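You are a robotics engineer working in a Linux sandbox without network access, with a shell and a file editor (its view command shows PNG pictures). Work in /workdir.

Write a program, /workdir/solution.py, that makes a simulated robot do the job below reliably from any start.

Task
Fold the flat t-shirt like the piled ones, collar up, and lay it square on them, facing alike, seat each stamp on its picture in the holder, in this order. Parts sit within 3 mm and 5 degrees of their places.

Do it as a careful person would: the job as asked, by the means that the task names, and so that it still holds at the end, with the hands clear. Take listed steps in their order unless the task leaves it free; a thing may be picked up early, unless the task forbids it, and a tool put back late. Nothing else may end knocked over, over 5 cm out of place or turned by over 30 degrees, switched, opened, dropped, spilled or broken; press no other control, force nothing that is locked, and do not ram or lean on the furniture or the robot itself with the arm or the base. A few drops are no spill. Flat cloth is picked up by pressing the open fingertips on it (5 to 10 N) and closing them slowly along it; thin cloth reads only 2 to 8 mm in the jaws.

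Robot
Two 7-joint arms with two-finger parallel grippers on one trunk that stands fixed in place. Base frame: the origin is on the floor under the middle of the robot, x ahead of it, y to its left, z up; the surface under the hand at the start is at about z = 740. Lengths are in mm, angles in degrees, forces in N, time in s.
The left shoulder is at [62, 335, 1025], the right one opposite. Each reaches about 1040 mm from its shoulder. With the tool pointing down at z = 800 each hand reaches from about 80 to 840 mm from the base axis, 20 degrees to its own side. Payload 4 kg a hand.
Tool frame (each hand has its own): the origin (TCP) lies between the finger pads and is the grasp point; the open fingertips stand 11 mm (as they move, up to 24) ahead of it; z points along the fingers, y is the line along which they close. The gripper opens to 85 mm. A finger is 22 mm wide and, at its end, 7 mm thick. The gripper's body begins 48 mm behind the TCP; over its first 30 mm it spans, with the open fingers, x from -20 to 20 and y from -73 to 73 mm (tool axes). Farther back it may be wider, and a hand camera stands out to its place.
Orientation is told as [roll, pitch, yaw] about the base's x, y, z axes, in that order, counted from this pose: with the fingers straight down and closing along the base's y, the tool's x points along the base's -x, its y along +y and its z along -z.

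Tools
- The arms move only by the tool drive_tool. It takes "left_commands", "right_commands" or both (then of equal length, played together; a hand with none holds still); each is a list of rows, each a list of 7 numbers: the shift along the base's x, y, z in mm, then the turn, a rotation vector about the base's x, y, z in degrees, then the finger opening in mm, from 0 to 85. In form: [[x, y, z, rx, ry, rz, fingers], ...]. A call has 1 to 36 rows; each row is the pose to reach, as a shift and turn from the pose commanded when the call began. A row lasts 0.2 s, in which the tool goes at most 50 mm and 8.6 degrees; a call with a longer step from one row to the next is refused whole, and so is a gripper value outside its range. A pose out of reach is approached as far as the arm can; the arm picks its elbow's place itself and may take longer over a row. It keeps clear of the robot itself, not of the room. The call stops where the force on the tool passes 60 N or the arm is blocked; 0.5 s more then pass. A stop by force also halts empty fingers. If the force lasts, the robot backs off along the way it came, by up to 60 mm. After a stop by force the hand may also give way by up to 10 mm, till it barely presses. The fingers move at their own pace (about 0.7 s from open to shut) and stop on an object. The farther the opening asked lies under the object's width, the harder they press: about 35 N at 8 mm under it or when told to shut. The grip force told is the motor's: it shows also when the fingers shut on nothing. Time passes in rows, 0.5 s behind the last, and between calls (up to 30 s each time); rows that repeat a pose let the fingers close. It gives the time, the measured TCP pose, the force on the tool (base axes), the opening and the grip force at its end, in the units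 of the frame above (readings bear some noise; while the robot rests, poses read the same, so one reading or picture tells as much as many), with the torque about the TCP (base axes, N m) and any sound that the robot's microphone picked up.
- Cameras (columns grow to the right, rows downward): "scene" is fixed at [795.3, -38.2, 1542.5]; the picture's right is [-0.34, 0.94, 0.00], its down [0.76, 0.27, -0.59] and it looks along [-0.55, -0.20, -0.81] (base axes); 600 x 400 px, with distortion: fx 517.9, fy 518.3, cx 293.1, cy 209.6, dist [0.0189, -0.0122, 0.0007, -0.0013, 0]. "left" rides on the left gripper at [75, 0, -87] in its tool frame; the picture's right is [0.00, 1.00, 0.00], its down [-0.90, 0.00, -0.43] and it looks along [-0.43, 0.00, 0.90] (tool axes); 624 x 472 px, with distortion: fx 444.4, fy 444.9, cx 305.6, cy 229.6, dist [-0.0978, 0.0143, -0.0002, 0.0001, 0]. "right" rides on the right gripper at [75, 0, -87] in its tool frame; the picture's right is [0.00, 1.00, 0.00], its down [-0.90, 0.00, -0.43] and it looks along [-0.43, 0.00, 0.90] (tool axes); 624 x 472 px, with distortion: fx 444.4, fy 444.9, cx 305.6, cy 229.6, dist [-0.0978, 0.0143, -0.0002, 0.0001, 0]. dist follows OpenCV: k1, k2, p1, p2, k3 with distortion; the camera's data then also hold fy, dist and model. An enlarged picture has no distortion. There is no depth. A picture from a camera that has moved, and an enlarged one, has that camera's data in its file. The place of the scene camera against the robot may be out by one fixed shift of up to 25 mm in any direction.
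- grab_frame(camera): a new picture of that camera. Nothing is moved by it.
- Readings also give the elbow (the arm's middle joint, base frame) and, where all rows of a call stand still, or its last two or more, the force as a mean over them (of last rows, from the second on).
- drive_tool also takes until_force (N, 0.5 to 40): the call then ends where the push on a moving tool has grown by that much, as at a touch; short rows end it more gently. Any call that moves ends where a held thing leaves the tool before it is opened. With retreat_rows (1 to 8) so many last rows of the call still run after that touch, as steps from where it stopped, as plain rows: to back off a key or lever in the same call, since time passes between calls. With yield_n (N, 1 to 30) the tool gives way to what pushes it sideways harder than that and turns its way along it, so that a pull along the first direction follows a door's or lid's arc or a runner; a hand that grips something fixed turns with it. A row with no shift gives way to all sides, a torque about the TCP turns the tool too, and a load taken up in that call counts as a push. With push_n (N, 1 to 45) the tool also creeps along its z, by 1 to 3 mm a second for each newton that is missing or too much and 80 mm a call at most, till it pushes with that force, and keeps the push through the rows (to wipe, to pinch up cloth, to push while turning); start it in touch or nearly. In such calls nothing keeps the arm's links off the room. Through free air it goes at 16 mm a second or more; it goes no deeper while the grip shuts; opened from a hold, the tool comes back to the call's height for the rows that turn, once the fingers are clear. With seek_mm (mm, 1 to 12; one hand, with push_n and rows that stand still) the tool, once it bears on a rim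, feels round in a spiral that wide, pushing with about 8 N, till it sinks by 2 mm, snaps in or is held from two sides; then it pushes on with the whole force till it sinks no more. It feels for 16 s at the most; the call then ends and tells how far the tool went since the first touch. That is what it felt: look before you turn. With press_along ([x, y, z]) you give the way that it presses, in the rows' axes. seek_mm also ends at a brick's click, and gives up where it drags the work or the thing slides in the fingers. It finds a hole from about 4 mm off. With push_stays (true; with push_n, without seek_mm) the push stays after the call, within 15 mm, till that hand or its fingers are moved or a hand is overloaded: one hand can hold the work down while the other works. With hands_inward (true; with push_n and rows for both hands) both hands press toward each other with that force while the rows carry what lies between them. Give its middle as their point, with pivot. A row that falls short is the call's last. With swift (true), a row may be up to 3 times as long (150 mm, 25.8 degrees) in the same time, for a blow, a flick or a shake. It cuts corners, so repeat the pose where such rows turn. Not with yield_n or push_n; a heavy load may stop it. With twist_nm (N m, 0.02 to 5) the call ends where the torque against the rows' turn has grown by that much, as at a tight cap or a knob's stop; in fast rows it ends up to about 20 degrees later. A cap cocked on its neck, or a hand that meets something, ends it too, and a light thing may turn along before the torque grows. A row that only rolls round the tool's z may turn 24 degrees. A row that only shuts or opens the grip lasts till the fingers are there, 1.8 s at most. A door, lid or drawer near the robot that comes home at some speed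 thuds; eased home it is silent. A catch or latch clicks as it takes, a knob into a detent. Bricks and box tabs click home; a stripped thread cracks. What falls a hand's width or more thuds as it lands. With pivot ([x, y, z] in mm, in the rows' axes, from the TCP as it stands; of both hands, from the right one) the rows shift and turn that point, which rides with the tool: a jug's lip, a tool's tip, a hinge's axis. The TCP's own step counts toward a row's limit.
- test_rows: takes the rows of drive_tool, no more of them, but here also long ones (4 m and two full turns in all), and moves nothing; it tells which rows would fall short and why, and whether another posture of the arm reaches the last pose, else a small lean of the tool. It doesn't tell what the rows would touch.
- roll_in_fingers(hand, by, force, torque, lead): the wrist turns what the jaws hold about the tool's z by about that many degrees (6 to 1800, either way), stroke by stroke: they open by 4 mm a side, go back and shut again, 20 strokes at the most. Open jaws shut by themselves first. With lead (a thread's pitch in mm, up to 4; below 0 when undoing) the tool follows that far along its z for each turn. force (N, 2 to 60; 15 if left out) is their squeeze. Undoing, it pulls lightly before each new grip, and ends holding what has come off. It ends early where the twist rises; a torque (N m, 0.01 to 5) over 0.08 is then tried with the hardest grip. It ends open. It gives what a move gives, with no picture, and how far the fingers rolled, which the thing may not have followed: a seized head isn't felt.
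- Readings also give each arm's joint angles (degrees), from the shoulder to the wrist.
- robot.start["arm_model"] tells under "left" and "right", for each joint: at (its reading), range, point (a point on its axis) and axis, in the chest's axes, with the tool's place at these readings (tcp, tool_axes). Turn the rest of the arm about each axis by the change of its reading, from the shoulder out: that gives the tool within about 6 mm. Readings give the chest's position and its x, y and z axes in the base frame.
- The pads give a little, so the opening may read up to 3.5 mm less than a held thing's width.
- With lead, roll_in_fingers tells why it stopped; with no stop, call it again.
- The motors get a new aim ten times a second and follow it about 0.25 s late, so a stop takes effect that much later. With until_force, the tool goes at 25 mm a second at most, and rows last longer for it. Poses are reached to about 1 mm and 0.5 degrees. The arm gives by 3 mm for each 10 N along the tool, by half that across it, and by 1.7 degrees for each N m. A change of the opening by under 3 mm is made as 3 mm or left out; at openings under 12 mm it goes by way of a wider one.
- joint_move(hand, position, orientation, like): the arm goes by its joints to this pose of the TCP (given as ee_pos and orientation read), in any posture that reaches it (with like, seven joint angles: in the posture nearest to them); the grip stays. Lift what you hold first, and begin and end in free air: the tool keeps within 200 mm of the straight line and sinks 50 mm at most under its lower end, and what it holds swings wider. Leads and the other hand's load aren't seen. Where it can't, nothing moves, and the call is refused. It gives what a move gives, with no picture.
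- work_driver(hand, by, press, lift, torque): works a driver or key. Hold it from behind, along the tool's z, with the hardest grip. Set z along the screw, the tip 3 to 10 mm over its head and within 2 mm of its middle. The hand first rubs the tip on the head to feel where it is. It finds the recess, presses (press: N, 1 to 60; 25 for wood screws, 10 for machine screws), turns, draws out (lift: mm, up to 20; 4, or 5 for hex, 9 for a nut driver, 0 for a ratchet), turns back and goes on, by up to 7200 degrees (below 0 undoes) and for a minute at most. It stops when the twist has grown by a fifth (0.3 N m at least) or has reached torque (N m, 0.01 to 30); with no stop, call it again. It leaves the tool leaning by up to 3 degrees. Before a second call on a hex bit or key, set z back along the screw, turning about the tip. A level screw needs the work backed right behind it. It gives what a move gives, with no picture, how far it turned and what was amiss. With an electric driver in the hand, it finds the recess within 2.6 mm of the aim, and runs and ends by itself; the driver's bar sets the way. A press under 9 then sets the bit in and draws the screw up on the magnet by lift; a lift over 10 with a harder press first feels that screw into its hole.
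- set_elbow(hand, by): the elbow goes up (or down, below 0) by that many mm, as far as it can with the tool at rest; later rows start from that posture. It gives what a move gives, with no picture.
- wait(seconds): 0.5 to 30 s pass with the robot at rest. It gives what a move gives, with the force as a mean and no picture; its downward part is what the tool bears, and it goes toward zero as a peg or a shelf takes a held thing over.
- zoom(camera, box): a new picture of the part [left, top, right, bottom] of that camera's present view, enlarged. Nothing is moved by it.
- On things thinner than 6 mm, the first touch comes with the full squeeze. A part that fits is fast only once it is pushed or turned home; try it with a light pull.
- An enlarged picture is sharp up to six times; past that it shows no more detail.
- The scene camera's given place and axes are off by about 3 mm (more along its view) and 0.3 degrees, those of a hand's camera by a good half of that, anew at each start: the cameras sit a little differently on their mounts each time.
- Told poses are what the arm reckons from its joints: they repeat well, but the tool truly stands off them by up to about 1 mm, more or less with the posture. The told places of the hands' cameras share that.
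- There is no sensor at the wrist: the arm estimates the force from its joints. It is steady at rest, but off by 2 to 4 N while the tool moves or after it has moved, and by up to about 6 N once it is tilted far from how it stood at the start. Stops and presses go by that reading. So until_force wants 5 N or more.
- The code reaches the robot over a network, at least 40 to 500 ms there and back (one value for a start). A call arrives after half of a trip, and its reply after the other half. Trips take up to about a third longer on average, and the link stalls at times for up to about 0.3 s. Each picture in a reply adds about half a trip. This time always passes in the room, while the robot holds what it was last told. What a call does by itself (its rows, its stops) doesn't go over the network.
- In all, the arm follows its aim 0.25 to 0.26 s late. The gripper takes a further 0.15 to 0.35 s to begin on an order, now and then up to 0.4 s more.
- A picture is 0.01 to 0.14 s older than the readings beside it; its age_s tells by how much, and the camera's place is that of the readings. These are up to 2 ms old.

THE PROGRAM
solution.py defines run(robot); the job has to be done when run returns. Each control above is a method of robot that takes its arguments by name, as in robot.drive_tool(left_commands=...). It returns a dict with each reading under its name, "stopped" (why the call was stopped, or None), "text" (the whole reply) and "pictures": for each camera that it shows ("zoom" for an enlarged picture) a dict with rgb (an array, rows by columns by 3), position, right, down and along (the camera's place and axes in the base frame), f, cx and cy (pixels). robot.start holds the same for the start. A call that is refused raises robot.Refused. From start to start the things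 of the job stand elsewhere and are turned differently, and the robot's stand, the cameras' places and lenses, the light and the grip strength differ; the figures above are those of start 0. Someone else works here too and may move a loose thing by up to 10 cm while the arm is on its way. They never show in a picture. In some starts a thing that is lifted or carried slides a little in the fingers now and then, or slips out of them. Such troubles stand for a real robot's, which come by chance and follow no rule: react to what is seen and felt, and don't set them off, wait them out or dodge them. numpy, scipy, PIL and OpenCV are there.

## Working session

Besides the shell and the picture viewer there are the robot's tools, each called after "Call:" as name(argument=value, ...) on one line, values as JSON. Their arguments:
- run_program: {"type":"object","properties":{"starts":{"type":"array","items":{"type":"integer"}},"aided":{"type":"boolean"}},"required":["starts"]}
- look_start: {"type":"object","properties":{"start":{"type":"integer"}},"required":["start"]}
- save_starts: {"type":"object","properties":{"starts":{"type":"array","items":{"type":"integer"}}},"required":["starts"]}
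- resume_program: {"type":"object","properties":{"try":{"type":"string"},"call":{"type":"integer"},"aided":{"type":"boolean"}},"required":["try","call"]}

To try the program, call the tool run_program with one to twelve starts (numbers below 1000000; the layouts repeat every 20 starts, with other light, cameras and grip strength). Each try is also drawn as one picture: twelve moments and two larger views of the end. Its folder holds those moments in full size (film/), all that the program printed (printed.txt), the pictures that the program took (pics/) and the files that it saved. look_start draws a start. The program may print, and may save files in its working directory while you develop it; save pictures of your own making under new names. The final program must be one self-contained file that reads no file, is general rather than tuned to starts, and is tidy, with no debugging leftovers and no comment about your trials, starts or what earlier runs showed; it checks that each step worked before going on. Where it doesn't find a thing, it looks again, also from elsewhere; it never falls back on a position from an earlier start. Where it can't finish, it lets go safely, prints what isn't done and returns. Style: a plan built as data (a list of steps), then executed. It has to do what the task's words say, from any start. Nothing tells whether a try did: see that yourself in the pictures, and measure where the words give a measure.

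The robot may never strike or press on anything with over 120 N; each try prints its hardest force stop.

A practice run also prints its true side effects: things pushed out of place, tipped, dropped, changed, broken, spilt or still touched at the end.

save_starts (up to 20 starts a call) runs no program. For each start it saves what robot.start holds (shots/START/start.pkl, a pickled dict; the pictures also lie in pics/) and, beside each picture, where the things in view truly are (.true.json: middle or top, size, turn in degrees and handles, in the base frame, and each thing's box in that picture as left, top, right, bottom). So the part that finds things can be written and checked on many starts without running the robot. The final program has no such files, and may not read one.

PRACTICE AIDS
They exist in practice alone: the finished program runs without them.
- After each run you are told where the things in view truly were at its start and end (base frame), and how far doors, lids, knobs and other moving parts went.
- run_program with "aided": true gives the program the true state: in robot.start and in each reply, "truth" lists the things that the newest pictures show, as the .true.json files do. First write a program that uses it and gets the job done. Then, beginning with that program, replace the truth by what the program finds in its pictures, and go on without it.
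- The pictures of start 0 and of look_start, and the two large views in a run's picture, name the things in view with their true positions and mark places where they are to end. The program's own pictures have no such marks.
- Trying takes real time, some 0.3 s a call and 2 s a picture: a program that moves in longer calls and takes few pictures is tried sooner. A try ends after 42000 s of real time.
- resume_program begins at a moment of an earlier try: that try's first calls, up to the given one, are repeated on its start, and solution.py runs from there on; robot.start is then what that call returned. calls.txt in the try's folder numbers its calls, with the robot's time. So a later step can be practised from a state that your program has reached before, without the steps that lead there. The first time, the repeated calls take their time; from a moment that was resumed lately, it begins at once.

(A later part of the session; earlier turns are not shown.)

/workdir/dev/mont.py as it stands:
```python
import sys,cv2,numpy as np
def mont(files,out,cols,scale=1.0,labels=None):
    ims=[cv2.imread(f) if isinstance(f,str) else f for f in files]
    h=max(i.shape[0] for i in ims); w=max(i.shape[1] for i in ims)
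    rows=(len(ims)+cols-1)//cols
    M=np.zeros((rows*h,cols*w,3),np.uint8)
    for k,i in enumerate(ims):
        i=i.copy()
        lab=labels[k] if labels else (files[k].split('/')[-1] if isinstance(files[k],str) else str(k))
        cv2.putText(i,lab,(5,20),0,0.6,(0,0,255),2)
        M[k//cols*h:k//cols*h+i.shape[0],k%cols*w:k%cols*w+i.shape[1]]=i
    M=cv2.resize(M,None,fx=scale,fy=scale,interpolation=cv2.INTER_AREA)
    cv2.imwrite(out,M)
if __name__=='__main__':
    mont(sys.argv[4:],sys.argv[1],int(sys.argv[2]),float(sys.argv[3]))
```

View /workdir/dev/m_right.jpg

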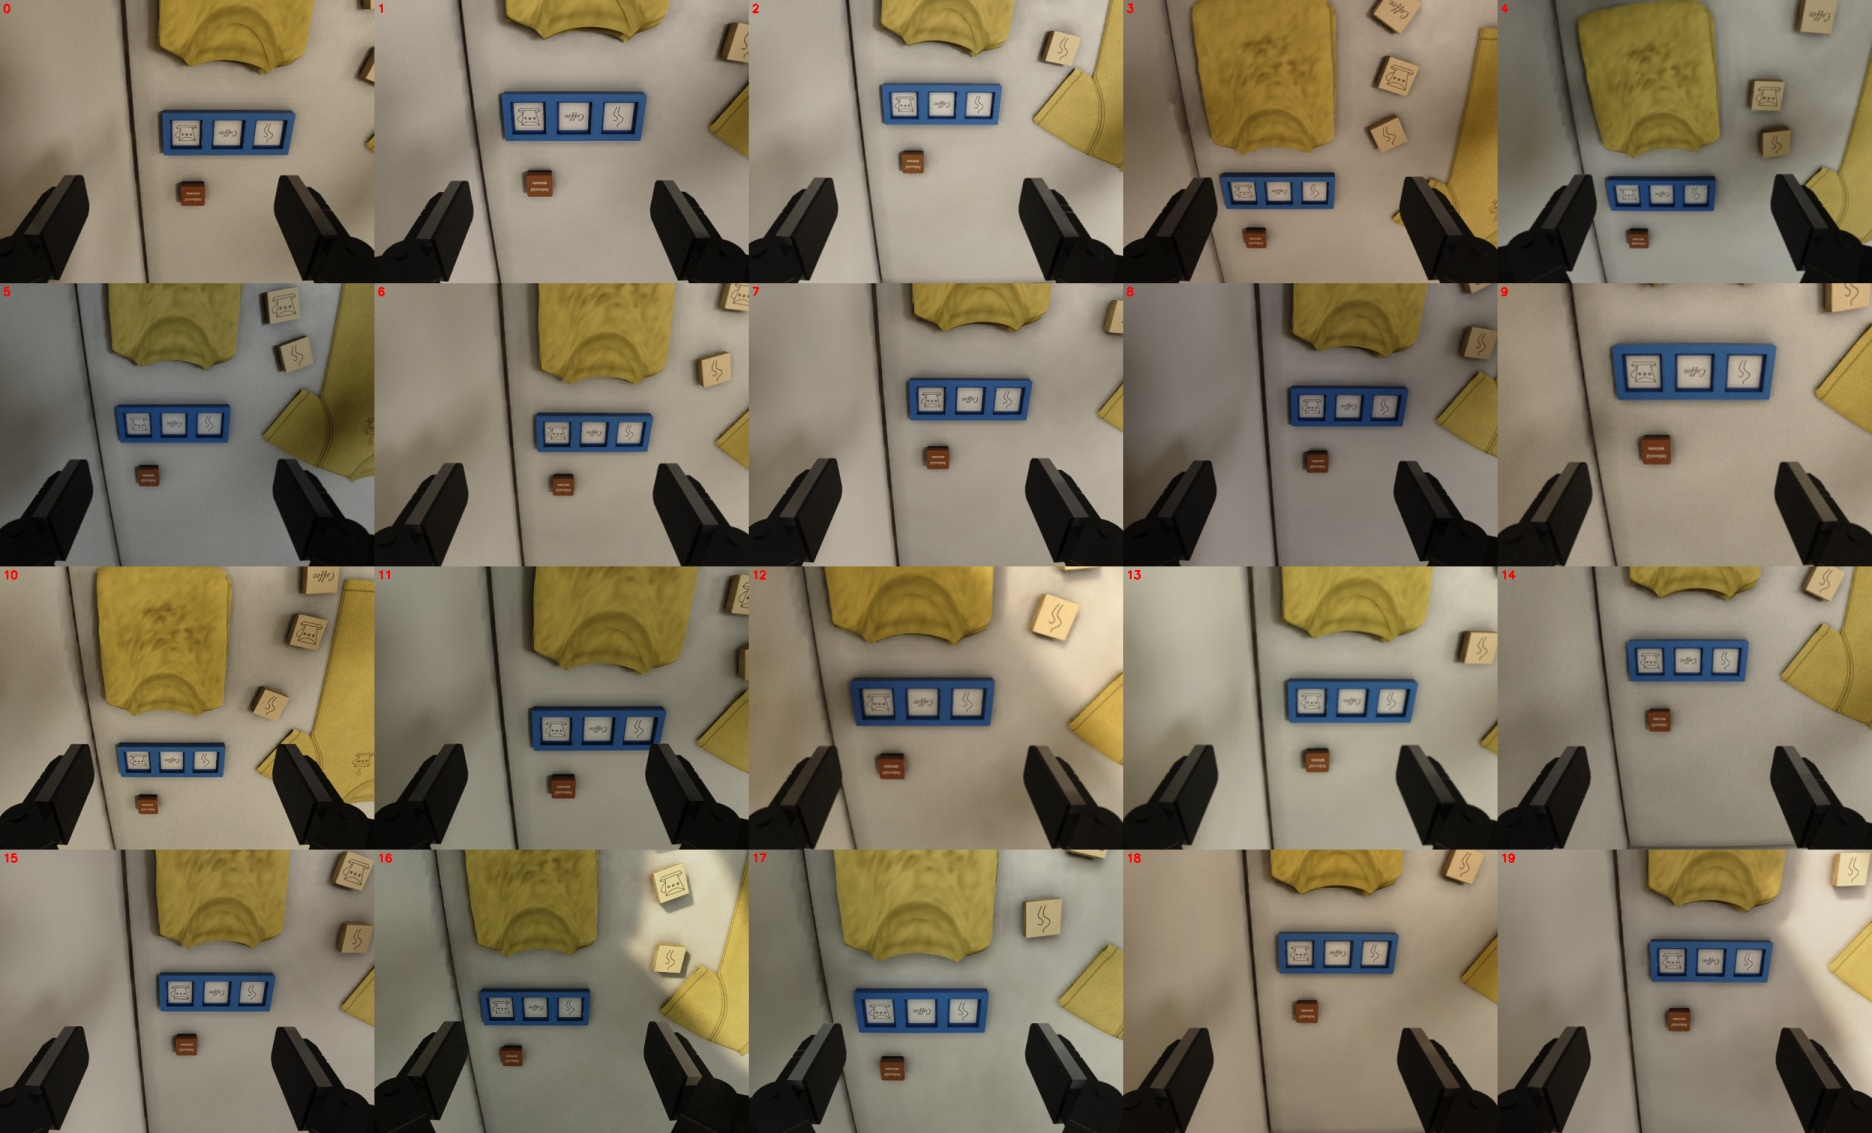

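```bash
cd /workdir; cat > dev/lib0.py <<'E'
import time, math, pickle
import numpy as np, cv2
from scipy.spatial.transform import Rotation as Rot, Slerp
DOWN = np.diag([-1.0, 1.0, -1.0])
HANDS=('left','right')
def rpy(roll=0,pitch=0,yaw=0):
    return Rot.from_euler('xyz',[roll,pitch,yaw],degrees=True).as_matrix()@DOWN
def aim(yaw=0,lean=0,toward=0):
    """fingers lean by `lean` degrees toward heading `toward`"""
    t=np.radians(toward)
    ax=np.array([np.sin(t),-np.cos(t),0])
    return Rot.from_rotvec(ax*np.radians(lean)).as_matrix()@rpy(0,0,yaw)
class Bot:
    def __init__(s,robot):
        s.r=robot; s.last=robot.start; s.n=0
        s.p={};s.R={};s.g={}
        for h in HANDS:
            s.sync(h); s.g[h]=min(85,s.last[h+'_opening']) if s.last[h+'_opening']>12 else 0
    def sync(s,h):
        s.p[h]=np.array(s.last[h+'_ee_pos'],float); s.R[h]=rpy(*s.last[h+'_orientation'])
    def pos(s,h): return np.array(s.last[h+'_ee_pos'],float)
    def show(s,tag):
        L=s.last
        print(tag,'t=%.1f'%L['time_s'],'wall %.0f'%(time.time()-T0),'stop=',L['stopped'],' | '.join('%s %s %s F%s op %.1f gf %.0f'%(h[0],L[h+'_ee_pos'],L[h+'_orientation'],L[h+'_force'],L[h+'_opening'],L[h+'_finger_force']) for h in HANDS),flush=True)
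    def play(s,tracks,**kw):
        """tracks: hand -> list of (p,R,g) rows"""
        n=len(next(iter(tracks.values())))
        for i in range(0,n,36):
            a={}
            for h,t in tracks.items():
                a[h+'_commands']=[[*(p-s.p[h]).tolist(),*Rot.from_matrix(R@s.R[h].T).as_rotvec(degrees=True).tolist(),float(g)] for p,R,g in t[i:i+36]]
            s.last=s.r.drive_tool(**a,**kw)
            for h,t in tracks.items():
                s.p[h],s.R[h],s.g[h]=t[i:i+36][-1]
                if s.last['stopped'] or 'push_n' in kw or np.linalg.norm(s.pos(h)-s.p[h])>8: s.sync(h)
            if s.last['stopped']: break
        return s.last
    def rows(s,ways,step=40,turn=8):
        """ways: list of dict hand->(p,R,g), entries None keep"""
        hs=sorted({h for w in ways for h in w if h in HANDS})
        cur={h:(s.p[h],s.R[h],s.g[h]) for h in hs}; tr={h:[] for h in hs}
        for w in ways:
            nxt={h:tuple(c if v is None else (np.array(v,float) if k<2 else v) for k,(v,c) in enumerate(zip(w.get(h,(None,)*3),cur[h]))) for h in hs}
            n=w.get('n',1)
            for h in hs:
                n=max(n,math.ceil(np.linalg.norm(nxt[h][0]-cur[h][0])/w.get('step',step)),math.ceil(np.degrees(Rot.from_matrix(nxt[h][1]@cur[h][1].T).magnitude())/turn))
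            for h in hs:
                rv=Rot.from_matrix(nxt[h][1]@cur[h][1].T).as_rotvec()
                for k in range(1,n+1):
                    f=k/n
                    tr[h].append((cur[h][0]+f*(nxt[h][0]-cur[h][0]),Rot.from_rotvec(rv*f).as_matrix()@cur[h][1],cur[h][2]+f*(nxt[h][2]-cur[h][2])))
            cur=nxt
        return tr
    def go(s,*ways,step=40,tag='go',**kw):
        s.play(s.rows(ways,step),**kw); s.show(tag); return s.last
    def pic(s,cam):
        return s.r.grab_frame(camera=cam)['pictures'][cam]
T0=time.time()
E
cat > dev/e1.py <<'E'
def run(robot):
    b=Bot(robot)
    b.go(dict(left=([400,130,1150],aim(0,15,180),85),right=([330,-340,1000],aim(0,20,180),85)))
    print(b.last['text']); print(b.last.keys()); print(b.last['pictures'].keys())
    b.pic('left'); b.pic('right'); b.show('pics')
    b.go(dict(right=([380,-150,850],aim(-90,25,-90),85)))
    b.pic('right')
    b.go(dict(right=([380,-150,950],aim(0,0,0),85)))
    b.go(dict(left=([300,130,800],aim(0),40)))
    b.go(dict(left=([300,130,745],None,40)),until_force=6,step=10)
    print(b.last['text'])
    b.go(dict(left=(None,None,0),n=10),push_n=7)
    print(b.last['text'])
    b.go(dict(left=([300,130,850],None,0)),step=20)
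    print(b.last['text'])
    b.pic('left');b.pic('scene')
    b.go(dict(left=([300,130,770],None,0)),step=20)
    b.go(dict(left=(None,None,40),n=4))
    b.go(dict(left=([300,130,900],None,40)),step=20)
    b.pic('left');b.pic('scene')
E
cat dev/lib0.py dev/e1.py > solution.py
```

```text
(no output)
```

Call:
run_program(starts=[0], aided=true)

```text
start 0: the program ran to its end; ended at 28 s after 17 calls; force stops 0; side effects: none; picture: runs/003_start0/film.png
truly, at the start (base frame, mm): stamped yellow t-shirt middle [465.0, 134.0, 742.0], its own corners (two of the hem, then the upper outer ends) [[227.0, 291.0, 742.0], [240.0, -41.0, 742.0], [590.0, -113.0, 743.0], [569.0, 391.0, 743.0]], the middle of its top edge [668.0, 143.0, 742.0], 100% lying open; wooden coffee stamp middle [284.0, -156.0, 749.0], turned -69.0 degrees; wooden cup stamp middle [356.0, -164.0, 749.0], turned -75.0 degrees; wooden steam stamp middle [457.0, -136.0, 749.0], turned -107.0 degrees; folded yellow t-shirt middle [352.0, -352.0, 771.0], turned -93.0 degrees; blue stamp holder middle [560.0, -350.0, 747.0], turned -90.0 degrees; folded yellow t-shirt middle [362.0, -353.0, 750.0], turned -96.0 degrees; brown ink cube middle [670.0, -400.0, 749.0], turned -90.0 degrees
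truly, at the end (base frame, mm): stamped yellow t-shirt middle [442.0, 132.0, 744.0], its own corners (two of the hem, then the upper outer ends) [[198.0, 216.0, 742.0], [217.0, 30.0, 742.0], [552.0, -103.0, 742.0], [523.0, 378.0, 742.0]], the middle of its top edge [649.0, 144.0, 742.0], 89% lying open; wooden coffee stamp middle [284.0, -156.0, 749.0], turned -69.0 degrees; wooden cup stamp middle [356.0, -164.0, 749.0], turned -75.0 degrees; wooden steam stamp middle [457.0, -136.0, 749.0], turned -107.0 degrees; folded yellow t-shirt middle [352.0, -352.0, 771.0], turned -93.0 degrees; folded yellow t-shirt middle [362.0, -353.0, 750.0], turned -96.0 degrees; blue stamp holder middle [560.0, -350.0, 747.0], turned -90.0 degrees; brown ink cube middle [670.0, -400.0, 749.0], turned -90.0 degrees
 row's line, as far along as the tool got
go t=17.4 wall 49 stop= None l [300.6, 129.5, 766.3] [-0.3, 0.0, 0.0] F[0.2, -0.9, 5.6] op 3.6 gf 35 | r [379.6, -150.7, 950.5] [-0.2, 0.2, 0.0] F[-0.6, -1.4, 3.1] op 85.2 gf 0
time_s: 17.4
left_ee_pos: [300.6, 129.5, 766.3]
left_orientation: [-0.3, 0.0, 0.0]
left_force: [0.2, -0.9, 5.6]
left_mean force: [-0.82, -0.65, 7.22]
left_ft_torque: [0.08, -0.02, 0.06]
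left_opening: 3.6
left_finger_force: 34.8
left_joint angles: [29.9, 33.7, -12.6, 131.3, 24.0, 16.8, 116.6]
left_elbow: [263.9, 219.0, 1375.9]
right_ee_pos: [379.6, -150.7, 950.5]
right_orientation: [-0.2, 0.2, 0.0]
right_force: [-0.6, -1.4, 3.1]
right_mean force: [-0.6, -1.34, 3.03]
right_ft_torque: [0.29, -0.05, -0.05]
right_opening: 85.2
right_finger_force: 0.1
right_joint angles: [80.8, 62.9, 113.3, 110.4, -55.8, 100.0, -141.6]
right_elbow: [133.9, 39.8, 1211.0]
left joints allow a turn about the tool's z of: [110.0, -190.0]
chest position: [-0.0, 0.1, 1024.9]
chest axes: [[1.0, 0.0, 0.0], [0.0, 1.0, 0.0], [0.0, 0.0, 1.0]]
go t=19.2 wall 69 stop= None l [299.4, 131.0, 848.1] [-0.2, 0.2, -0.1] F[0.4, -0.5, -2.1] op 3.6 gf 34 | r [379.6, -150.6, 950.5] [-0.2, 0.2, 0.0] F[-0.4, -1.8, 2.3] op 85.2 gf 0
time_s: 19.2
left_ee_pos: [299.4, 131.0, 848.1]
left_orientation: [-0.2, 0.2, -0.1]
left_force: [0.4, -0.5, -2.1]
left_ft_torque: [-0.05, 0.05, -0.09]
left_opening: 3.6
left_finger_force: 34.5
left_joint angles: [19.6, 21.8, -24.8, 126.9, 15.6, 34.1, 124.2]
left_elbow: [207.1, 284.1, 1417.1]
right_ee_pos: [379.6, -150.6, 950.5]
right_orientation: [-0.2, 0.2, 0.0]
right_force: [-0.4, -1.8, 2.3]
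right_ft_torque: [0.4, 0.04, -0.02]
right_opening: 85.2
right_finger_force: 0.0
right_joint angles: [80.8, 62.9, 113.3, 110.4, -55.8, 100.0, -141.6]
right_elbow: [133.9, 39.8, 1211.0]
left joints allow a turn about the tool's z of: [110.0, -300.0]
chest position: [-0.0, 0.1, 1024.9]
chest axes: [[1.0, 0.0, 0.0], [0.0, 1.0, 0.0], [0.0, 0.0, 1.0]]
go t=21.6 wall 99 stop= None l [299.5, 130.5, 769.4] [-0.1, -0.2, -0.1] F[-0.4, -0.4, 4.7] op 3.6 gf 35 | r [379.6, -150.7, 950.4] [-0.2, 0.2, 0.0] F[0.1, -1.7, 1.2] op 85.2 gf 0
go t=24.6 wall 129 stop= None l [299.1, 130.8, 770.2] [-0.1, -0.1, -0.1] F[0.3, -1.0, 1.4] op 40.3 gf 0 | r [379.6, -150.6, 950.5] [-0.2, 0.2, 0.0] F[0.1, -1.7, 1.3] op 85.2 gf 0
go t=26.8 wall 138 stop= None l [299.4, 130.7, 898.0] [-0.1, -0.2, 0.0] F[-0.7, -1.5, 0.4] op 40.8 gf 0 | r [379.6, -150.6, 950.5] [-0.2, 0.2, 0.0] F[0.1, -1.7, 1.2] op 85.2 gf 0
```

```bash
cd /workdir; ls runs/003_start0 runs/003_start0/pics runs/003_start0/film; head -c 5000 runs/003_start0/printed.txt; cat runs/003_start0/calls.txt | cut -c1-200
```

```text
runs/003_start0:
calls.txt
film
film.png
pics
printed.txt
solution.py

runs/003_start0/film:
00_0s.png
01_5s.png
02_5s.png
03_11s.png
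04_17s.png
05_17s.png
06_20s.png
07_20s.png
08_27s.png
09_27s.png
10_27s.png
11_28s.png

runs/003_start0/pics:
000_left.json
000_left.png
000_right.json
000_right.png
000_scene.json
000_scene.png
002_left.json
002_left.png
003_right.json
003_right.png
006_right.json
006_right.png
014_left.json
014_left.png
015_scene.json
015_scene.png
020_left.json
020_left.png
021_scene.json
021_scene.png
go t=1.7 wall 1 stop= None l [399.8, 130.2, 1150.2] [0.0, 14.7, 0.0] F[1.0, -1.5, -1.5] op 85.2 gf 0 | r [329.4, -339.6, 999.9] [-0.1, 20.0, -0.1] F[-0.6, -1.7, 1.0] op 85.2 gf 0
time_s: 1.7
left_ee_pos: [399.8, 130.2, 1150.2]
left_orientation: [0.0, 14.7, 0.0]
left_force: [1.0, -1.5, -1.5]
left_ft_torque: [0.33, 0.09, 0.0]
left_opening: 85.2
left_finger_force: 0.0
left_joint angles: [10.1, 23.1, -26.3, 62.4, 1.6, 108.7, 144.8]
left_elbow: [220.9, 307.2, 1413.0]
right_ee_pos: [329.4, -339.6, 999.9]
right_orientation: [-0.1, 20.0, -0.1]
right_force: [-0.6, -1.7, 1.0]
right_ft_torque: [0.15, 0.03, -0.07]
right_opening: 85.2
right_finger_force: 0.1
right_joint angles: [36.7, 16.1, 48.9, 105.3, -7.6, 83.7, -164.8]
right_elbow: [161.8, -263.0, 1427.9]
left joints allow a turn about the tool's z of: [60.0, -350.0]
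right joints allow a turn about the tool's z of: [70.0, -360.0]
chest position: [0.1, 0.1, 1024.9]
chest axes: [[1.0, 0.0, -0.0001], [0.0, 1.0, 0.0], [0.0001, 0.0, 1.0]]
dict_keys(['stopped', 'text', 'time_s', 'left_ee_pos', 'left_orientation', 'left_force', 'left_ft_torque', 'left_opening', 'left_finger_force', 'left_joint angles', 'left_elbow', 'right_ee_pos', 'right_orientation', 'right_force', 'right_ft_torque', 'right_opening', 'right_finger_force', 'right_joint angles', 'right_elbow', "left joints allow a turn about the tool's z of", "right joints allow a turn about the tool's z of", 'chest position', 'chest axes', 'truth', 'pictures'])
dict_keys([])
pics t=1.7 wall 2 stop= None l [399.8, 130.2, 1150.2] [0.0, 14.7, 0.0] F[1.0, -1.5, -1.5] op 85.2 gf 0 | r [329.4, -339.6, 999.9] [-0.1, 20.0, -0.1] F[-0.6, -1.7, 1.0] op 85.2 gf 0
go t=5.3 wall 4 stop= None l [399.9, 130.0, 1150.2] [0.1, 14.9, 0.0] F[0.7, -1.8, -1.7] op 85.2 gf 0 | r [361.8, -220.0, 904.6] [-8.8, -9.2, -55.9] F[-0.7, -1.8, 0.7] op 85.2 gf 0
go t=8.3 wall 7 stop= None l [400.0, 129.9, 1150.2] [0.1, 14.9, 0.0] F[0.7, -1.1, -1.6] op 85.2 gf 0 | r [379.5, -150.4, 950.3] [-0.2, 0.3, 0.1] F[-1.2, -1.9, 2.9] op 85.2 gf 0
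go t=11.2 wall 8 stop= None l [299.6, 129.6, 799.8] [-0.1, 0.3, 0.0] F[-0.5, -0.7, 1.1] op 40.1 gf 0 | r [379.6, -150.6, 950.4] [-0.2, 0.2, 0.0] F[-0.4, -1.4, 3.0] op 85.2 gf 0
go t=13.8 wall 16 stop= stopped in row 5 (left hand): the force on the tool changed by as much as was asked; the commanded pose now lies on the row's line, as far along as the tool got l [300.3, 129.8, 765.0] [-0.1, 0.2, 0.1] F[-0.4, -0.5, 4.1] op 40.1 gf 1 | r [379.6, -150.7, 950.5] [-0.2, 0.2, 0.0] F[-0.6, -1.3, 3.0] op 85.2 gf 0
time_s: 13.8
left_ee_pos: [300.3, 129.8, 765.0]
left_orientation: [-0.1, 0.2, 0.1]
left_force: [-0.4, -0.5, 4.1]
left_ft_torque: [0.17, -0.06, 0.1]
left_opening: 40.1
left_finger_force: 0.6
left_joint angles: [30.0, 34.0, -12.5, 131.1, 23.8, 16.9, 116.6]
left_elbow: [265.0, 218.0, 1373.8]
right_ee_pos: [379.6, -150.7, 950.5]
right_orientation: [-0.2, 0.2, 0.0]
right_force: [-0.6, -1.3, 3.0]
right_ft_torque: [0.27, -0.05, -0.05]
right_opening: 85.2
right_finger_force: 0.0
right_joint angles: [80.8, 62.9, 113.4, 110.4, -55.8, 100.0, -141.6]
right_elbow: [133.9, 39.8, 1211.0]
left joints allow a turn about the tool's z of: [110.0, -190.0]
chest position: [-0.0, 0.1, 1024.9]
chest axes: [[1.0, 0.0, 0.0], [0.0, 1.0, 0.0], [0.0, 0.0, 1.0]]
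stopped in row 5 (left hand): the force on the tool changed by as much as was asked; the commanded pose now lies on the row's line, as far along as the tool got
go t=17.4 wall 49 stop= None l [300.6, 129.5, 766.3] [-0.3, 0.0, 0.0] F[0.2, -0.9, 5.6] op 3.6 gf 35 | r [379.6, -150.7, 950.5] [-0.2, 0.2, 0.0] F[-0.6, -1.4, 3.1] op 85.2 gf 0
time_s: 17.4
left_ee_pos: [300.6, 129.5, 766.3]
left_orientation: [-0.3, 0.0, 0.0]
left_force: [0.2, -0.9, 5.6]
left_mean force: [-0.82, -0.65, 7.22]
left_ft_torque: [0.08, -0.02, 0.06]
left_opening: 3.6
left_finger_force: 34.8
left_joint angles: [29.9, 33.7, -12.6, 131.3, 24.0, 16.8, 116.6]
left_elbow: [263.9, 219.0, 1375.9]
right_ee_pos: [379.6, -150.7, 950.5]
right_orientation: [-0.2, 0.2, 0.0]
right_force: [-0.6, -1.4, 3.1]
right_mean force: [-0.6, -1.34, 3.03]
right_ft_torque: [0.29, -0.05, -0.05]
right_opening: 85.2
right_finger_force: 0.1
right_joint angles: [80.8, 62.9, 113.3, 110.4, -55.8, 100.0, -141.6]
right_elbow: [133.9, 39.8, 1211.0]
left joints allow a turn about the tool's z of: [110.0, -190.0]
chest position: [-0.0, 0.1, 1024.9]
chest axes: [[1.0, 0.0, 0.0], [0.0, 1.0, 0.0], [0.0, 0.0, 1.0]]
go t=19.2 wall 69 stop= None l [299.4, 131.0, 848.1] [-0.2, 0.2, -0.1] F[0.4, -0.5, -2.1] op 3.6 gf 34 | r [379.6, -150.6, 950.5] [-0.2, 0.2, 0.0] F[-0.4, -1.8, 2.3] op 85.2 gf 0
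time_s: 19.2
left_ee_pos: [299.4, 131.0, 848.1]
left_orientation: [-0.2, 0.2, -0.1]
left_force: [0.4, -0.5, -2.1]
left_ft_torque: [-0.05, 0.05, -0.09]
left_opening: 3.6
left_finger_force: 34.5
left_joint angles: [19.6, 21.8, -24.8, 126.9, 15.6, 34.1, 124.2]
left_elbow: [207.1, 284.1, 1417.1]
right_ee_pos: [379.6, -150.6, 950.5]
right_orientation: [-0.2, 0.2, 0.0]
right_force: [-0.4,1 1.7 s drive_tool
2 1.9 s grab_frame
3 2.4 s grab_frame
4 5.3 s drive_tool
5 5.6 s grab_frame
6 8.3 s drive_tool
7 11.2 s drive_tool
8 13.8 s drive_tool
9 17.4 s drive_tool
10 19.2 s drive_tool
11 19.4 s grab_frame
12 19.9 s grab_frame
13 21.6 s drive_tool
14 24.6 s drive_tool
15 26.8 s drive_tool
16 27.1 s grab_frame
17 27.5 s grab_frame
```

View /workdir/runs/003_start0/film.png

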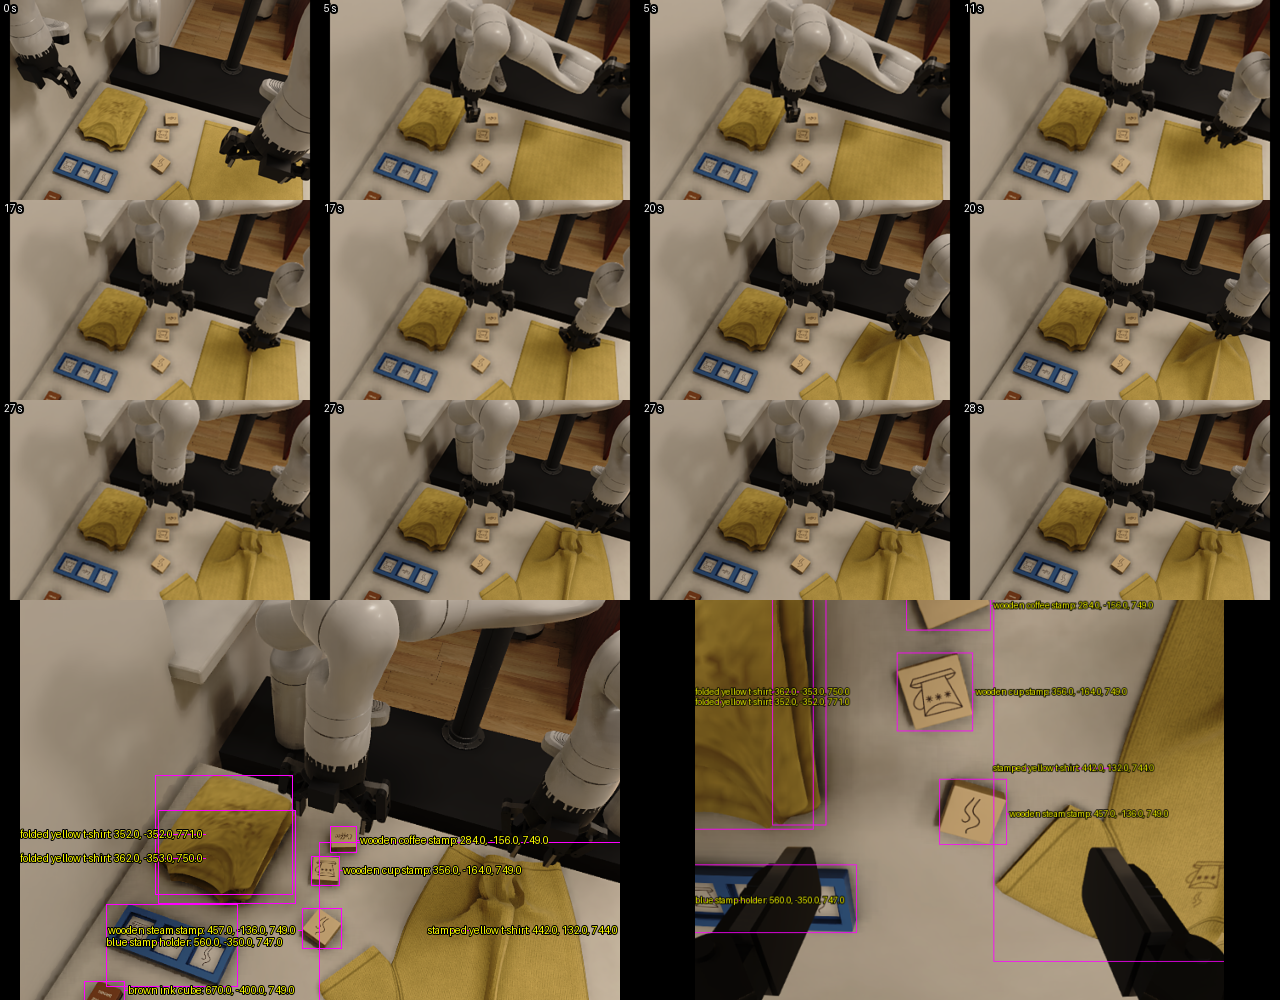

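```bash
cd /workdir; which gcc g++ cc clang tcc rustc go; python3 -c "
import pkgutil;print(sorted(m.name for m in pkgutil.iter_modules() if 'site-packages' in str(m.module_finder) or 'dist-packages' in str(m.module_finder)))"; P=runs/003_start0/pics; python3 dev/mont.py dev/m.jpg 3 1.0 $P/002_left.png $P/003_right.png $P/006_right.png $P/014_left.png $P/015_scene.png $P/020_left.png
```

```text
['OpenGL', 'PIL', 'absl', 'etils', 'fsspec', 'glfw', 'importlib_resources', 'mujoco', 'numpy', 'scipy', 'typing_extensions', 'zipp']which: no gcc in (/usr/local/sbin:/usr/local/bin:/usr/sbin:/usr/bin:/sbin:/bin)
which: no g++ in (/usr/local/sbin:/usr/local/bin:/usr/sbin:/usr/bin:/sbin:/bin)
which: no cc in (/usr/local/sbin:/usr/local/bin:/usr/sbin:/usr/bin:/sbin:/bin)
which: no clang in (/usr/local/sbin:/usr/local/bin:/usr/sbin:/usr/bin:/sbin:/bin)
which: no tcc in (/usr/local/sbin:/usr/local/bin:/usr/sbin:/usr/bin:/sbin:/bin)
which: no rustc in (/usr/local/sbin:/usr/local/bin:/usr/sbin:/usr/bin:/sbin:/bin)
which: no go in (/usr/local/sbin:/usr/local/bin:/usr/sbin:/usr/bin:/sbin:/bin)
```

View /workdir/dev/m.jpg

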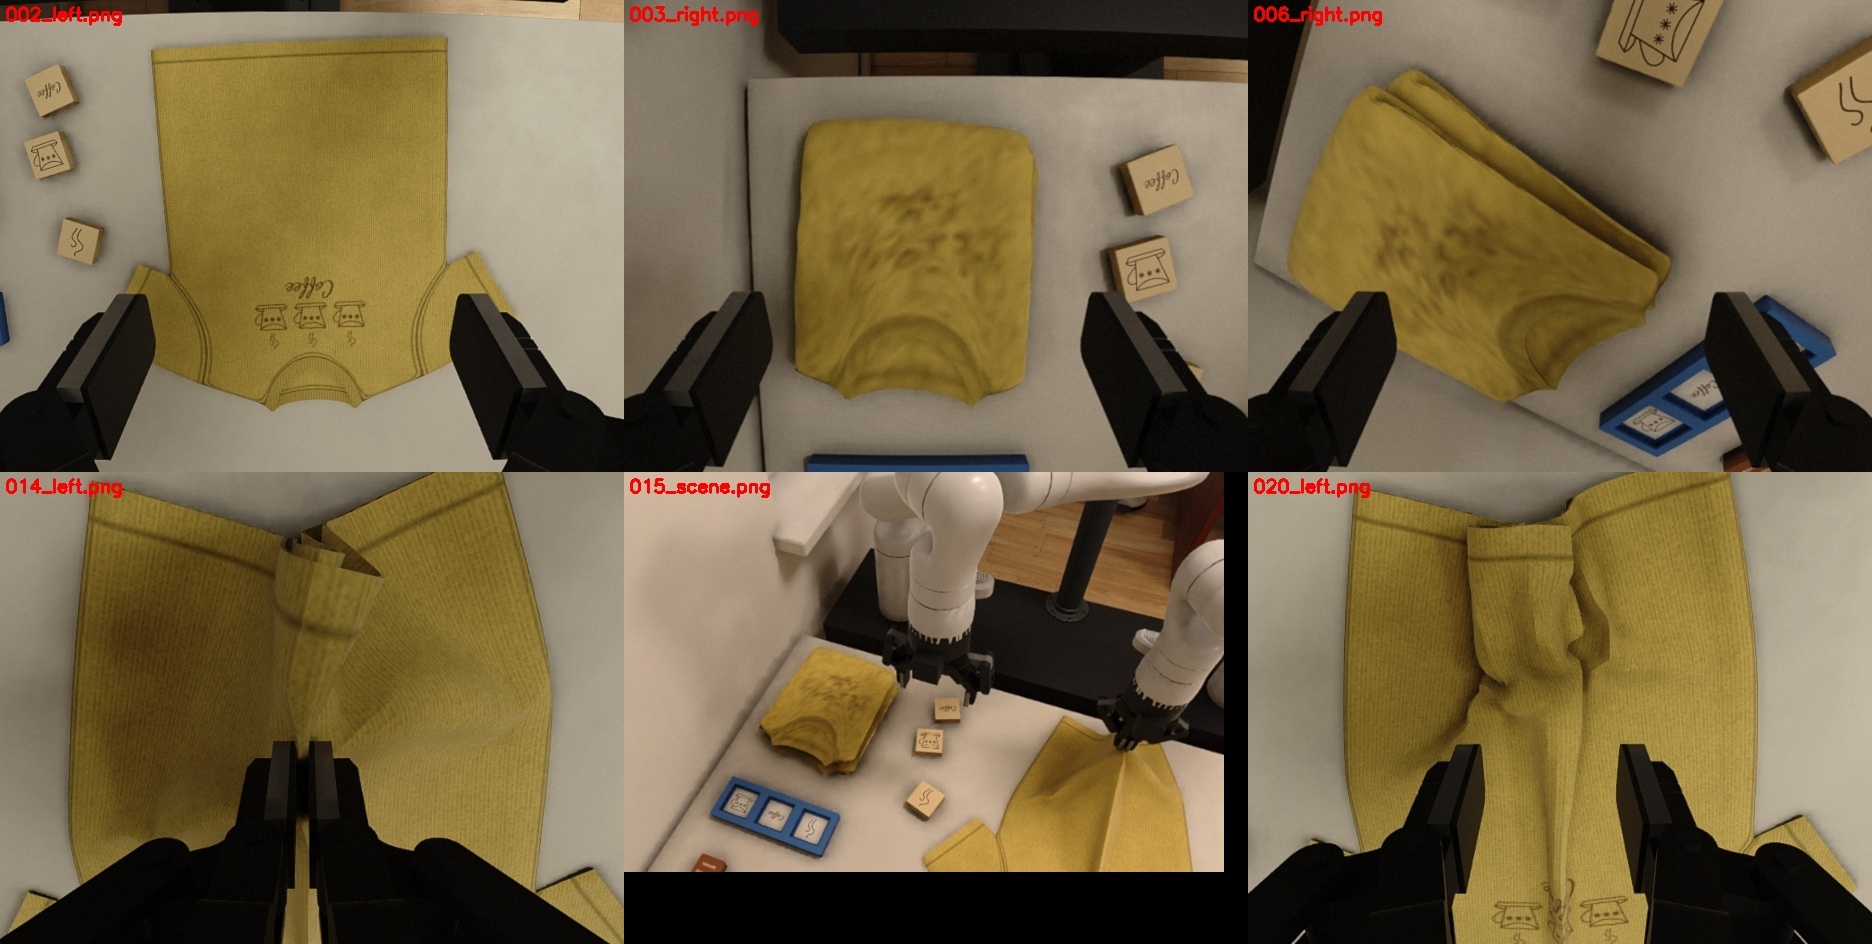

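```bash
cd /workdir; cat > dev/cam.py <<'E'
import json,cv2,numpy as np
def load(path):
    d=json.load(open(path[:-4]+'.json')); d['rgb']=cv2.imread(path)[:,:,::-1].copy()
    for k in ('position','right','down','along'): d[k]=np.array(d[k],float)
    return d
def project(pic,P):
    d=np.asarray(P,float)-pic['position']
    z=d@pic['along']; x=d@pic['right']/z; y=d@pic['down']/z
    k1,k2,p1,p2,k3=pic.get('dist',np.zeros(5)); r=x*x+y*y
    g=1+r*(k1+r*(k2+r*k3))
    u=pic['f']*(x*g+2*p1*x*y+p2*(r+2*x*x))+pic['cx']; v=pic.get('fy',pic['f'])*(y*g+p1*(r+2*y*y)+2*p2*x*y)+pic['cy']
    bad=(z<=0)|(r>1.5)
    return np.stack([np.where(bad,-1e4,u),np.where(bad,-1e4,v)],-1)
def ray(pic,uv):
    K=np.array([[pic['f'],0,pic['cx']],[0,pic.get('fy',pic['f']),pic['cy']],[0,0,1]])
    n=cv2.undistortPoints(np.array(uv,float).reshape(-1,1,2),K,np.array(pic.get('dist',np.zeros(5)),float)).reshape(-1,2)
    return n[:,:1]*pic['right']+n[:,1:]*pic['down']+pic['along']
def hit(pic,uv,z):
    r=ray(pic,uv); return pic['position']+r*((z-pic['position'][2])/r[:,2:])
def ortho(pic,z,x0,x1,y0,y1,res=1.0,grid=0):
    X,Y=np.meshgrid(np.arange(x0,x1,res),np.arange(y0,y1,res),indexing='ij')
    uv=project(pic,np.stack([X,Y,np.full_like(X,z,dtype=float)],-1)).astype(np.float32)
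    im=cv2.remap(pic['rgb'],uv[...,0],uv[...,1],cv2.INTER_CUBIC)[:,:,::-1].copy()
    if grid:
        for x in range(int(np.ceil(x0/grid))*grid,int(x1),grid):
            r=int((x-x0)/res); im[r,::3]=(255,0,0); cv2.putText(im,str(x),(0,r),0,0.4,(0,0,255),1)
        for y in range(int(np.ceil(y0/grid))*grid,int(y1),grid):
            c=int((y-y0)/res); im[::3,c]=(255,0,0); cv2.putText(im,str(y),(c,10),0,0.4,(0,0,255),1)
    return im
def tri(pics,uvs):
    A=np.zeros((3,3));b=np.zeros(3)
    for p,uv in zip(pics,uvs):
        r=ray(p,[uv])[0]; r/=np.linalg.norm(r); M=np.eye(3)-np.outer(r,r); A+=M; b+=M@p['position']
    return np.linalg.solve(A,b)
E
python3 - <<'E'
import sys; sys.path.insert(0,'dev')
from cam import *
P='runs/003_start0/pics/'
a=ortho(load(P+'002_left.png'),742,150,750,-220,420,1,50)
a2=ortho(load(P+'000_left.png'),742,150,750,-220,420,1,50)
a[400:]=a2[400:]
b=ortho(load(P+'003_right.png'),778,180,480,-520,-220,0.5,50)
cv2.imwrite('dev/m.jpg',np.hstack([a,b]))
print(hit(load(P+'003_right.png'),[[126,82],[124,280],[400,77]],740))
print(hit(load(P+'000_right.png'),[[204,10],[222,250],[243,460]],740))
print(hit(load(P+'000_left.png'),[[300,458]],740))
import pickle
for s,uv in [(0,[[128/.6,60/.6]]),(11,[[(496-374.4)/.6,(700-566.4)/.6]]),(15,[[132/.6,(950-849.6)/.6]]),(3,[[(1205-1123.2)/.6,130/.6]])]:
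    print(s,hit(pickle.load(open(f'shots/{s}/start.pkl','rb'))['pictures']['right'],uv,740))
E
```

```text
[[ 202.61152528 -488.41449475  740.        ]
 [ 368.61172292 -495.43651475  740.        ]
 [ 200.29835329 -262.34486495  740.        ]]
[[ 385.32177434 -494.21468401  740.        ]
 [ 593.84210693 -495.41663057  740.        ]
 [ 899.25515844 -495.67190896  740.        ]]
[[1032.14439241   66.64569364  740.        ]]
0 [[ 454.13316225 -491.98001382  740.        ]]
11 [[ 516.54075999 -549.19817623  740.        ]]
15 [[ 485.1170974  -541.19553889  740.        ]]
3 [[ 548.71173439 -462.8818884   740.        ]]
```

View /workdir/dev/m.jpg

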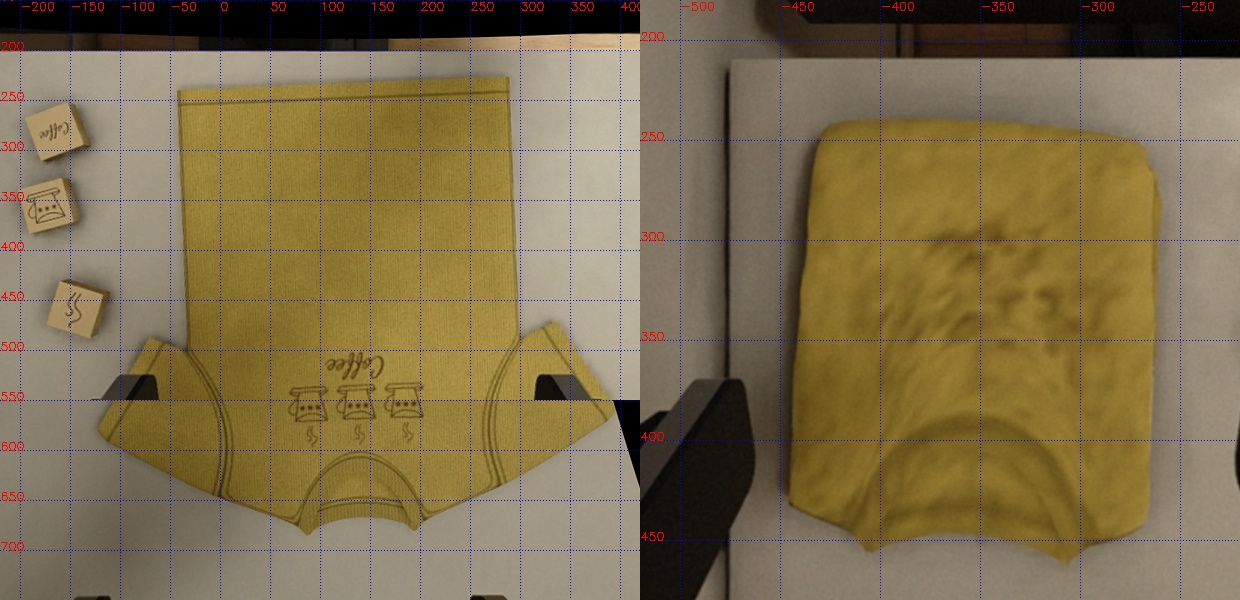

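```bash
cd /workdir
python3 - <<'E'
import re
s=open('/workdir/dev/lib0.py').read()
s=s.replace("""        print(tag,'t=%.1f'%L['time_s'],'wall %.0f'%(time.time()-T0),'stop=',L['stopped'],' | '.join('%s %s %s F%s op %.1f gf %.0f'%(h[0],L[h+'_ee_pos'],L[h+'_orientation'],L[h+'_force'],L[h+'_opening'],L[h+'_finger_force']) for h in HANDS),flush=True)""",
"""        f=lambda v:' '.join('%.0f'%x for x in v)
        print(tag,'t=%.0f'%L['time_s'],'w%.0f'%(time.time()-T0),' | '.join('%s %s, %s, F %s op %.1f'%(h[0],f(L[h+'_ee_pos']),f(L[h+'_orientation']),f(L[h+'_force']),L[h+'_opening']) for h in HANDS),(L['stopped'] or '')[:90],flush=True)""")
open('/workdir/dev/lib0.py','w').write(s)
E
cat > dev/e2.py <<'E'
def run(robot):
    b=Bot(robot)
    def go(l,r,tag):
        b.go(dict(left=l,right=r),tag=tag)
        e=[np.linalg.norm(b.pos(h)-w[0]) for h,w in (('left',l),('right',r))]
        print('   err %.0f %.0f'%tuple(e),b.last['left_elbow'],b.last['right_elbow'],b.last['left_joint angles'],b.last['right_joint angles'])
        if max(e)>4: print([x for x in b.last['text'].split('\n')[20:] if 'chest' not in x and 'allow' not in x])
    RL=aim(0,22,0); RR=aim(0,0,0)
    go(([600,200,1000],RL,40),([350,-100,1000],RR,40),'pre')
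    for x,y in [(232,141),(250,20),(385,115),(350,70)]:
        for dy,z in [(94,800),(-90,960),(-94,800),(90,960)]:
            go(([x+410,y+dy,z],RL,40),([x+15,y+dy,z],RR,40),'%d %d %d'%(x,y,dy))
    b.pic('scene')
E
cat dev/lib0.py dev/e2.py > solution.py
```

```text
(no output)
```

Call:
run_program(starts=[14])

```text
start 14: the program ran to its end; ended at 25 s after 18 calls; force stops 0; side effects: none; picture: runs/004_start14/film.png
truly, at the start (base frame, mm): stamped yellow t-shirt middle [481.0, 70.0, 742.0], its own corners (two of the hem, then the upper outer ends) [[249.0, 237.0, 742.0], [250.0, -96.0, 742.0], [596.0, -182.0, 743.0], [596.0, 323.0, 743.0]], the middle of its top edge [684.0, 70.0, 742.0], 100% lying open; wooden coffee stamp middle [285.0, -183.0, 749.0], turned -100.0 degrees; wooden cup stamp middle [355.0, -182.0, 749.0], turned -99.0 degrees; wooden steam stamp middle [433.0, -148.0, 749.0], turned -110.0 degrees; blue stamp holder middle [560.0, -350.0, 747.0], turned -90.0 degrees; folded yellow t-shirt middle [349.0, -344.0, 771.0], turned -90.0 degrees; folded yellow t-shirt middle [359.0, -340.0, 750.0], turned -92.0 degrees; brown ink cube middle [670.0, -400.0, 749.0], turned -90.0 degrees
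truly, at the end (base frame, mm): stamped yellow t-shirt middle [481.0, 70.0, 742.0], its own corners (two of the hem, then the upper outer ends) [[249.0, 237.0, 742.0], [250.0, -96.0, 742.0], [596.0, -182.0, 743.0], [596.0, 323.0, 743.0]], the middle of its top edge [684.0, 70.0, 742.0], 100% lying open; wooden coffee stamp middle [285.0, -183.0, 749.0], turned -100.0 degrees; wooden cup stamp middle [355.0, -182.0, 749.0], turned -99.0 degrees; wooden steam stamp middle [433.0, -148.0, 749.0], turned -110.0 degrees; folded yellow t-shirt middle [359.0, -340.0, 750.0], turned -92.0 degrees; folded yellow t-shirt middle [349.0, -344.0, 771.0], turned -90.0 degrees
 "stopped in row 1 (right hand): the arm was blocked (arm near the robot's body); the commanded pose is now the measured one"]
250 20 90 t=12 w7 l 647 129 905, 0 -22 0, F -0 1 -1 op 39.6 | r 286 67 901, 0 0 0, F 0 -1 0 op 40.0 
   err 60 76 [316.0, 289.0, 1355.8] [3.9, 85.0, 1072.8] [10.3, 38.3, -21.1, 86.4, 34.3, 41.5, 132.2] [99.8, 82.7, 118.9, 98.9, -77.3, 117.1, -175.6]
['stops so far: 2']
385 115 94 t=13 w8 l 672 142 888, 0 -22 -0, F 1 0 -1 op 39.6 | r 287 69 899, 0 0 1, F 0 -0 0 op 40.0 
   err 165 205 [336.0, 294.0, 1340.0] [5.1, 85.1, 1072.2] [8.6, 41.7, -21.0, 83.4, 34.8, 40.7, 134.4] [99.6, 82.8, 118.6, 98.5, -77.7, 116.9, -175.5]
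['stops so far: 2']
385 115 -90 t=15 w9 l 795 26 960, 0 -22 -0, F -0 1 -1 op 39.6 | r 400 25 961, 0 -0 0, F -0 0 2 op 40.0 
   err 1 1 [412.9, 187.1, 1204.0] [98.0, 56.2, 1189.2] [23.0, 65.1, -22.3, 18.8, 31.4, 78.4, 149.6] [86.4, 66.3, 105.9, 86.1, -66.5, 106.1, -173.5]
385 115 -94 t=17 w10 l 795 21 800, 0 -22 -0, F 1 1 0 op 39.6 | r 400 21 800, 0 -0 0, F -1 0 -0 op 40.0 
   err 0 1 [430.1, 193.9, 1172.0] [92.9, 85.0, 1090.0] [21.0, 69.8, -19.8, 38.4, 34.0, 56.1, 140.1] [87.2, 80.3, 96.4, 98.3, -79.5, 94.7, -168.0]
385 115 90 t=18 w10 l 795 74 845, 0 -22 -0, F -0 -1 -2 op 39.6 | r 400 66 839, 0 -0 -0, F 1 -0 2 op 40.0 
   err 174 185 [422.1, 235.9, 1217.2] [104.0, 88.2, 1043.0] [15.5, 63.2, -21.3, 45.4, 33.3, 55.6, 143.1] [85.9, 86.7, 110.8, 89.3, -86.9, 110.7, -175.5]
['stops so far: 2']
350 70 94 t=20 w11 l 784 104 829, 0 -22 -0, F 1 0 -0 op 39.6 | r 399 67 838, 0 -0 0, F 1 0 2 op 40.0 
   err 70 109 [418.9, 257.9, 1232.1] [100.0, 87.9, 1050.9] [12.3, 60.8, -20.9, 54.1, 34.1, 49.6, 142.0] [86.5, 85.7, 109.0, 89.4, -85.8, 108.9, -175.2]
['stops so far: 2']
350 70 -90 t=22 w12 l 760 -19 961, 0 -22 0, F -0 1 -1 op 39.6 | r 364 -19 961, 0 -0 0, F 0 -0 1 op 40.0 
   err 1 1 [393.9, 168.1, 1223.0] [70.0, 57.0, 1191.1] [26.9, 62.2, -21.2, 25.0, 31.8, 76.6, 143.2] [90.7, 65.9, 111.1, 97.7, -62.6, 105.6, -164.5]
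350 70 -94 t=23 w13 l 760 -25 801, 0 -22 0, F 0 1 -0 op 39.6 | r 364 -24 800, 0 0 0, F 0 -0 2 op 40.0 
   err 1 1 [414.1, 166.0, 1183.1] [71.0, 85.9, 1089.0] [25.7, 68.1, -18.5, 41.9, 34.6, 55.6, 134.1] [90.2, 80.4, 98.9, 110.0, -78.0, 95.0, -158.9]
350 70 90 t=25 w14 l 760 81 893, 0 -22 0, F 0 0 -1 op 39.6 | r 364 67 879, 0 0 0, F -2 -1 2 op 40.0 
   err 103 123 [394.2, 249.9, 1267.9] [83.1, 90.0, 1050.0] [14.5, 55.0, -21.8, 54.5, 32.8, 55.4, 140.9] [88.9, 85.8, 117.5, 91.4, -84.6, 117.3, -175.1]
['stops so far: 2']
```

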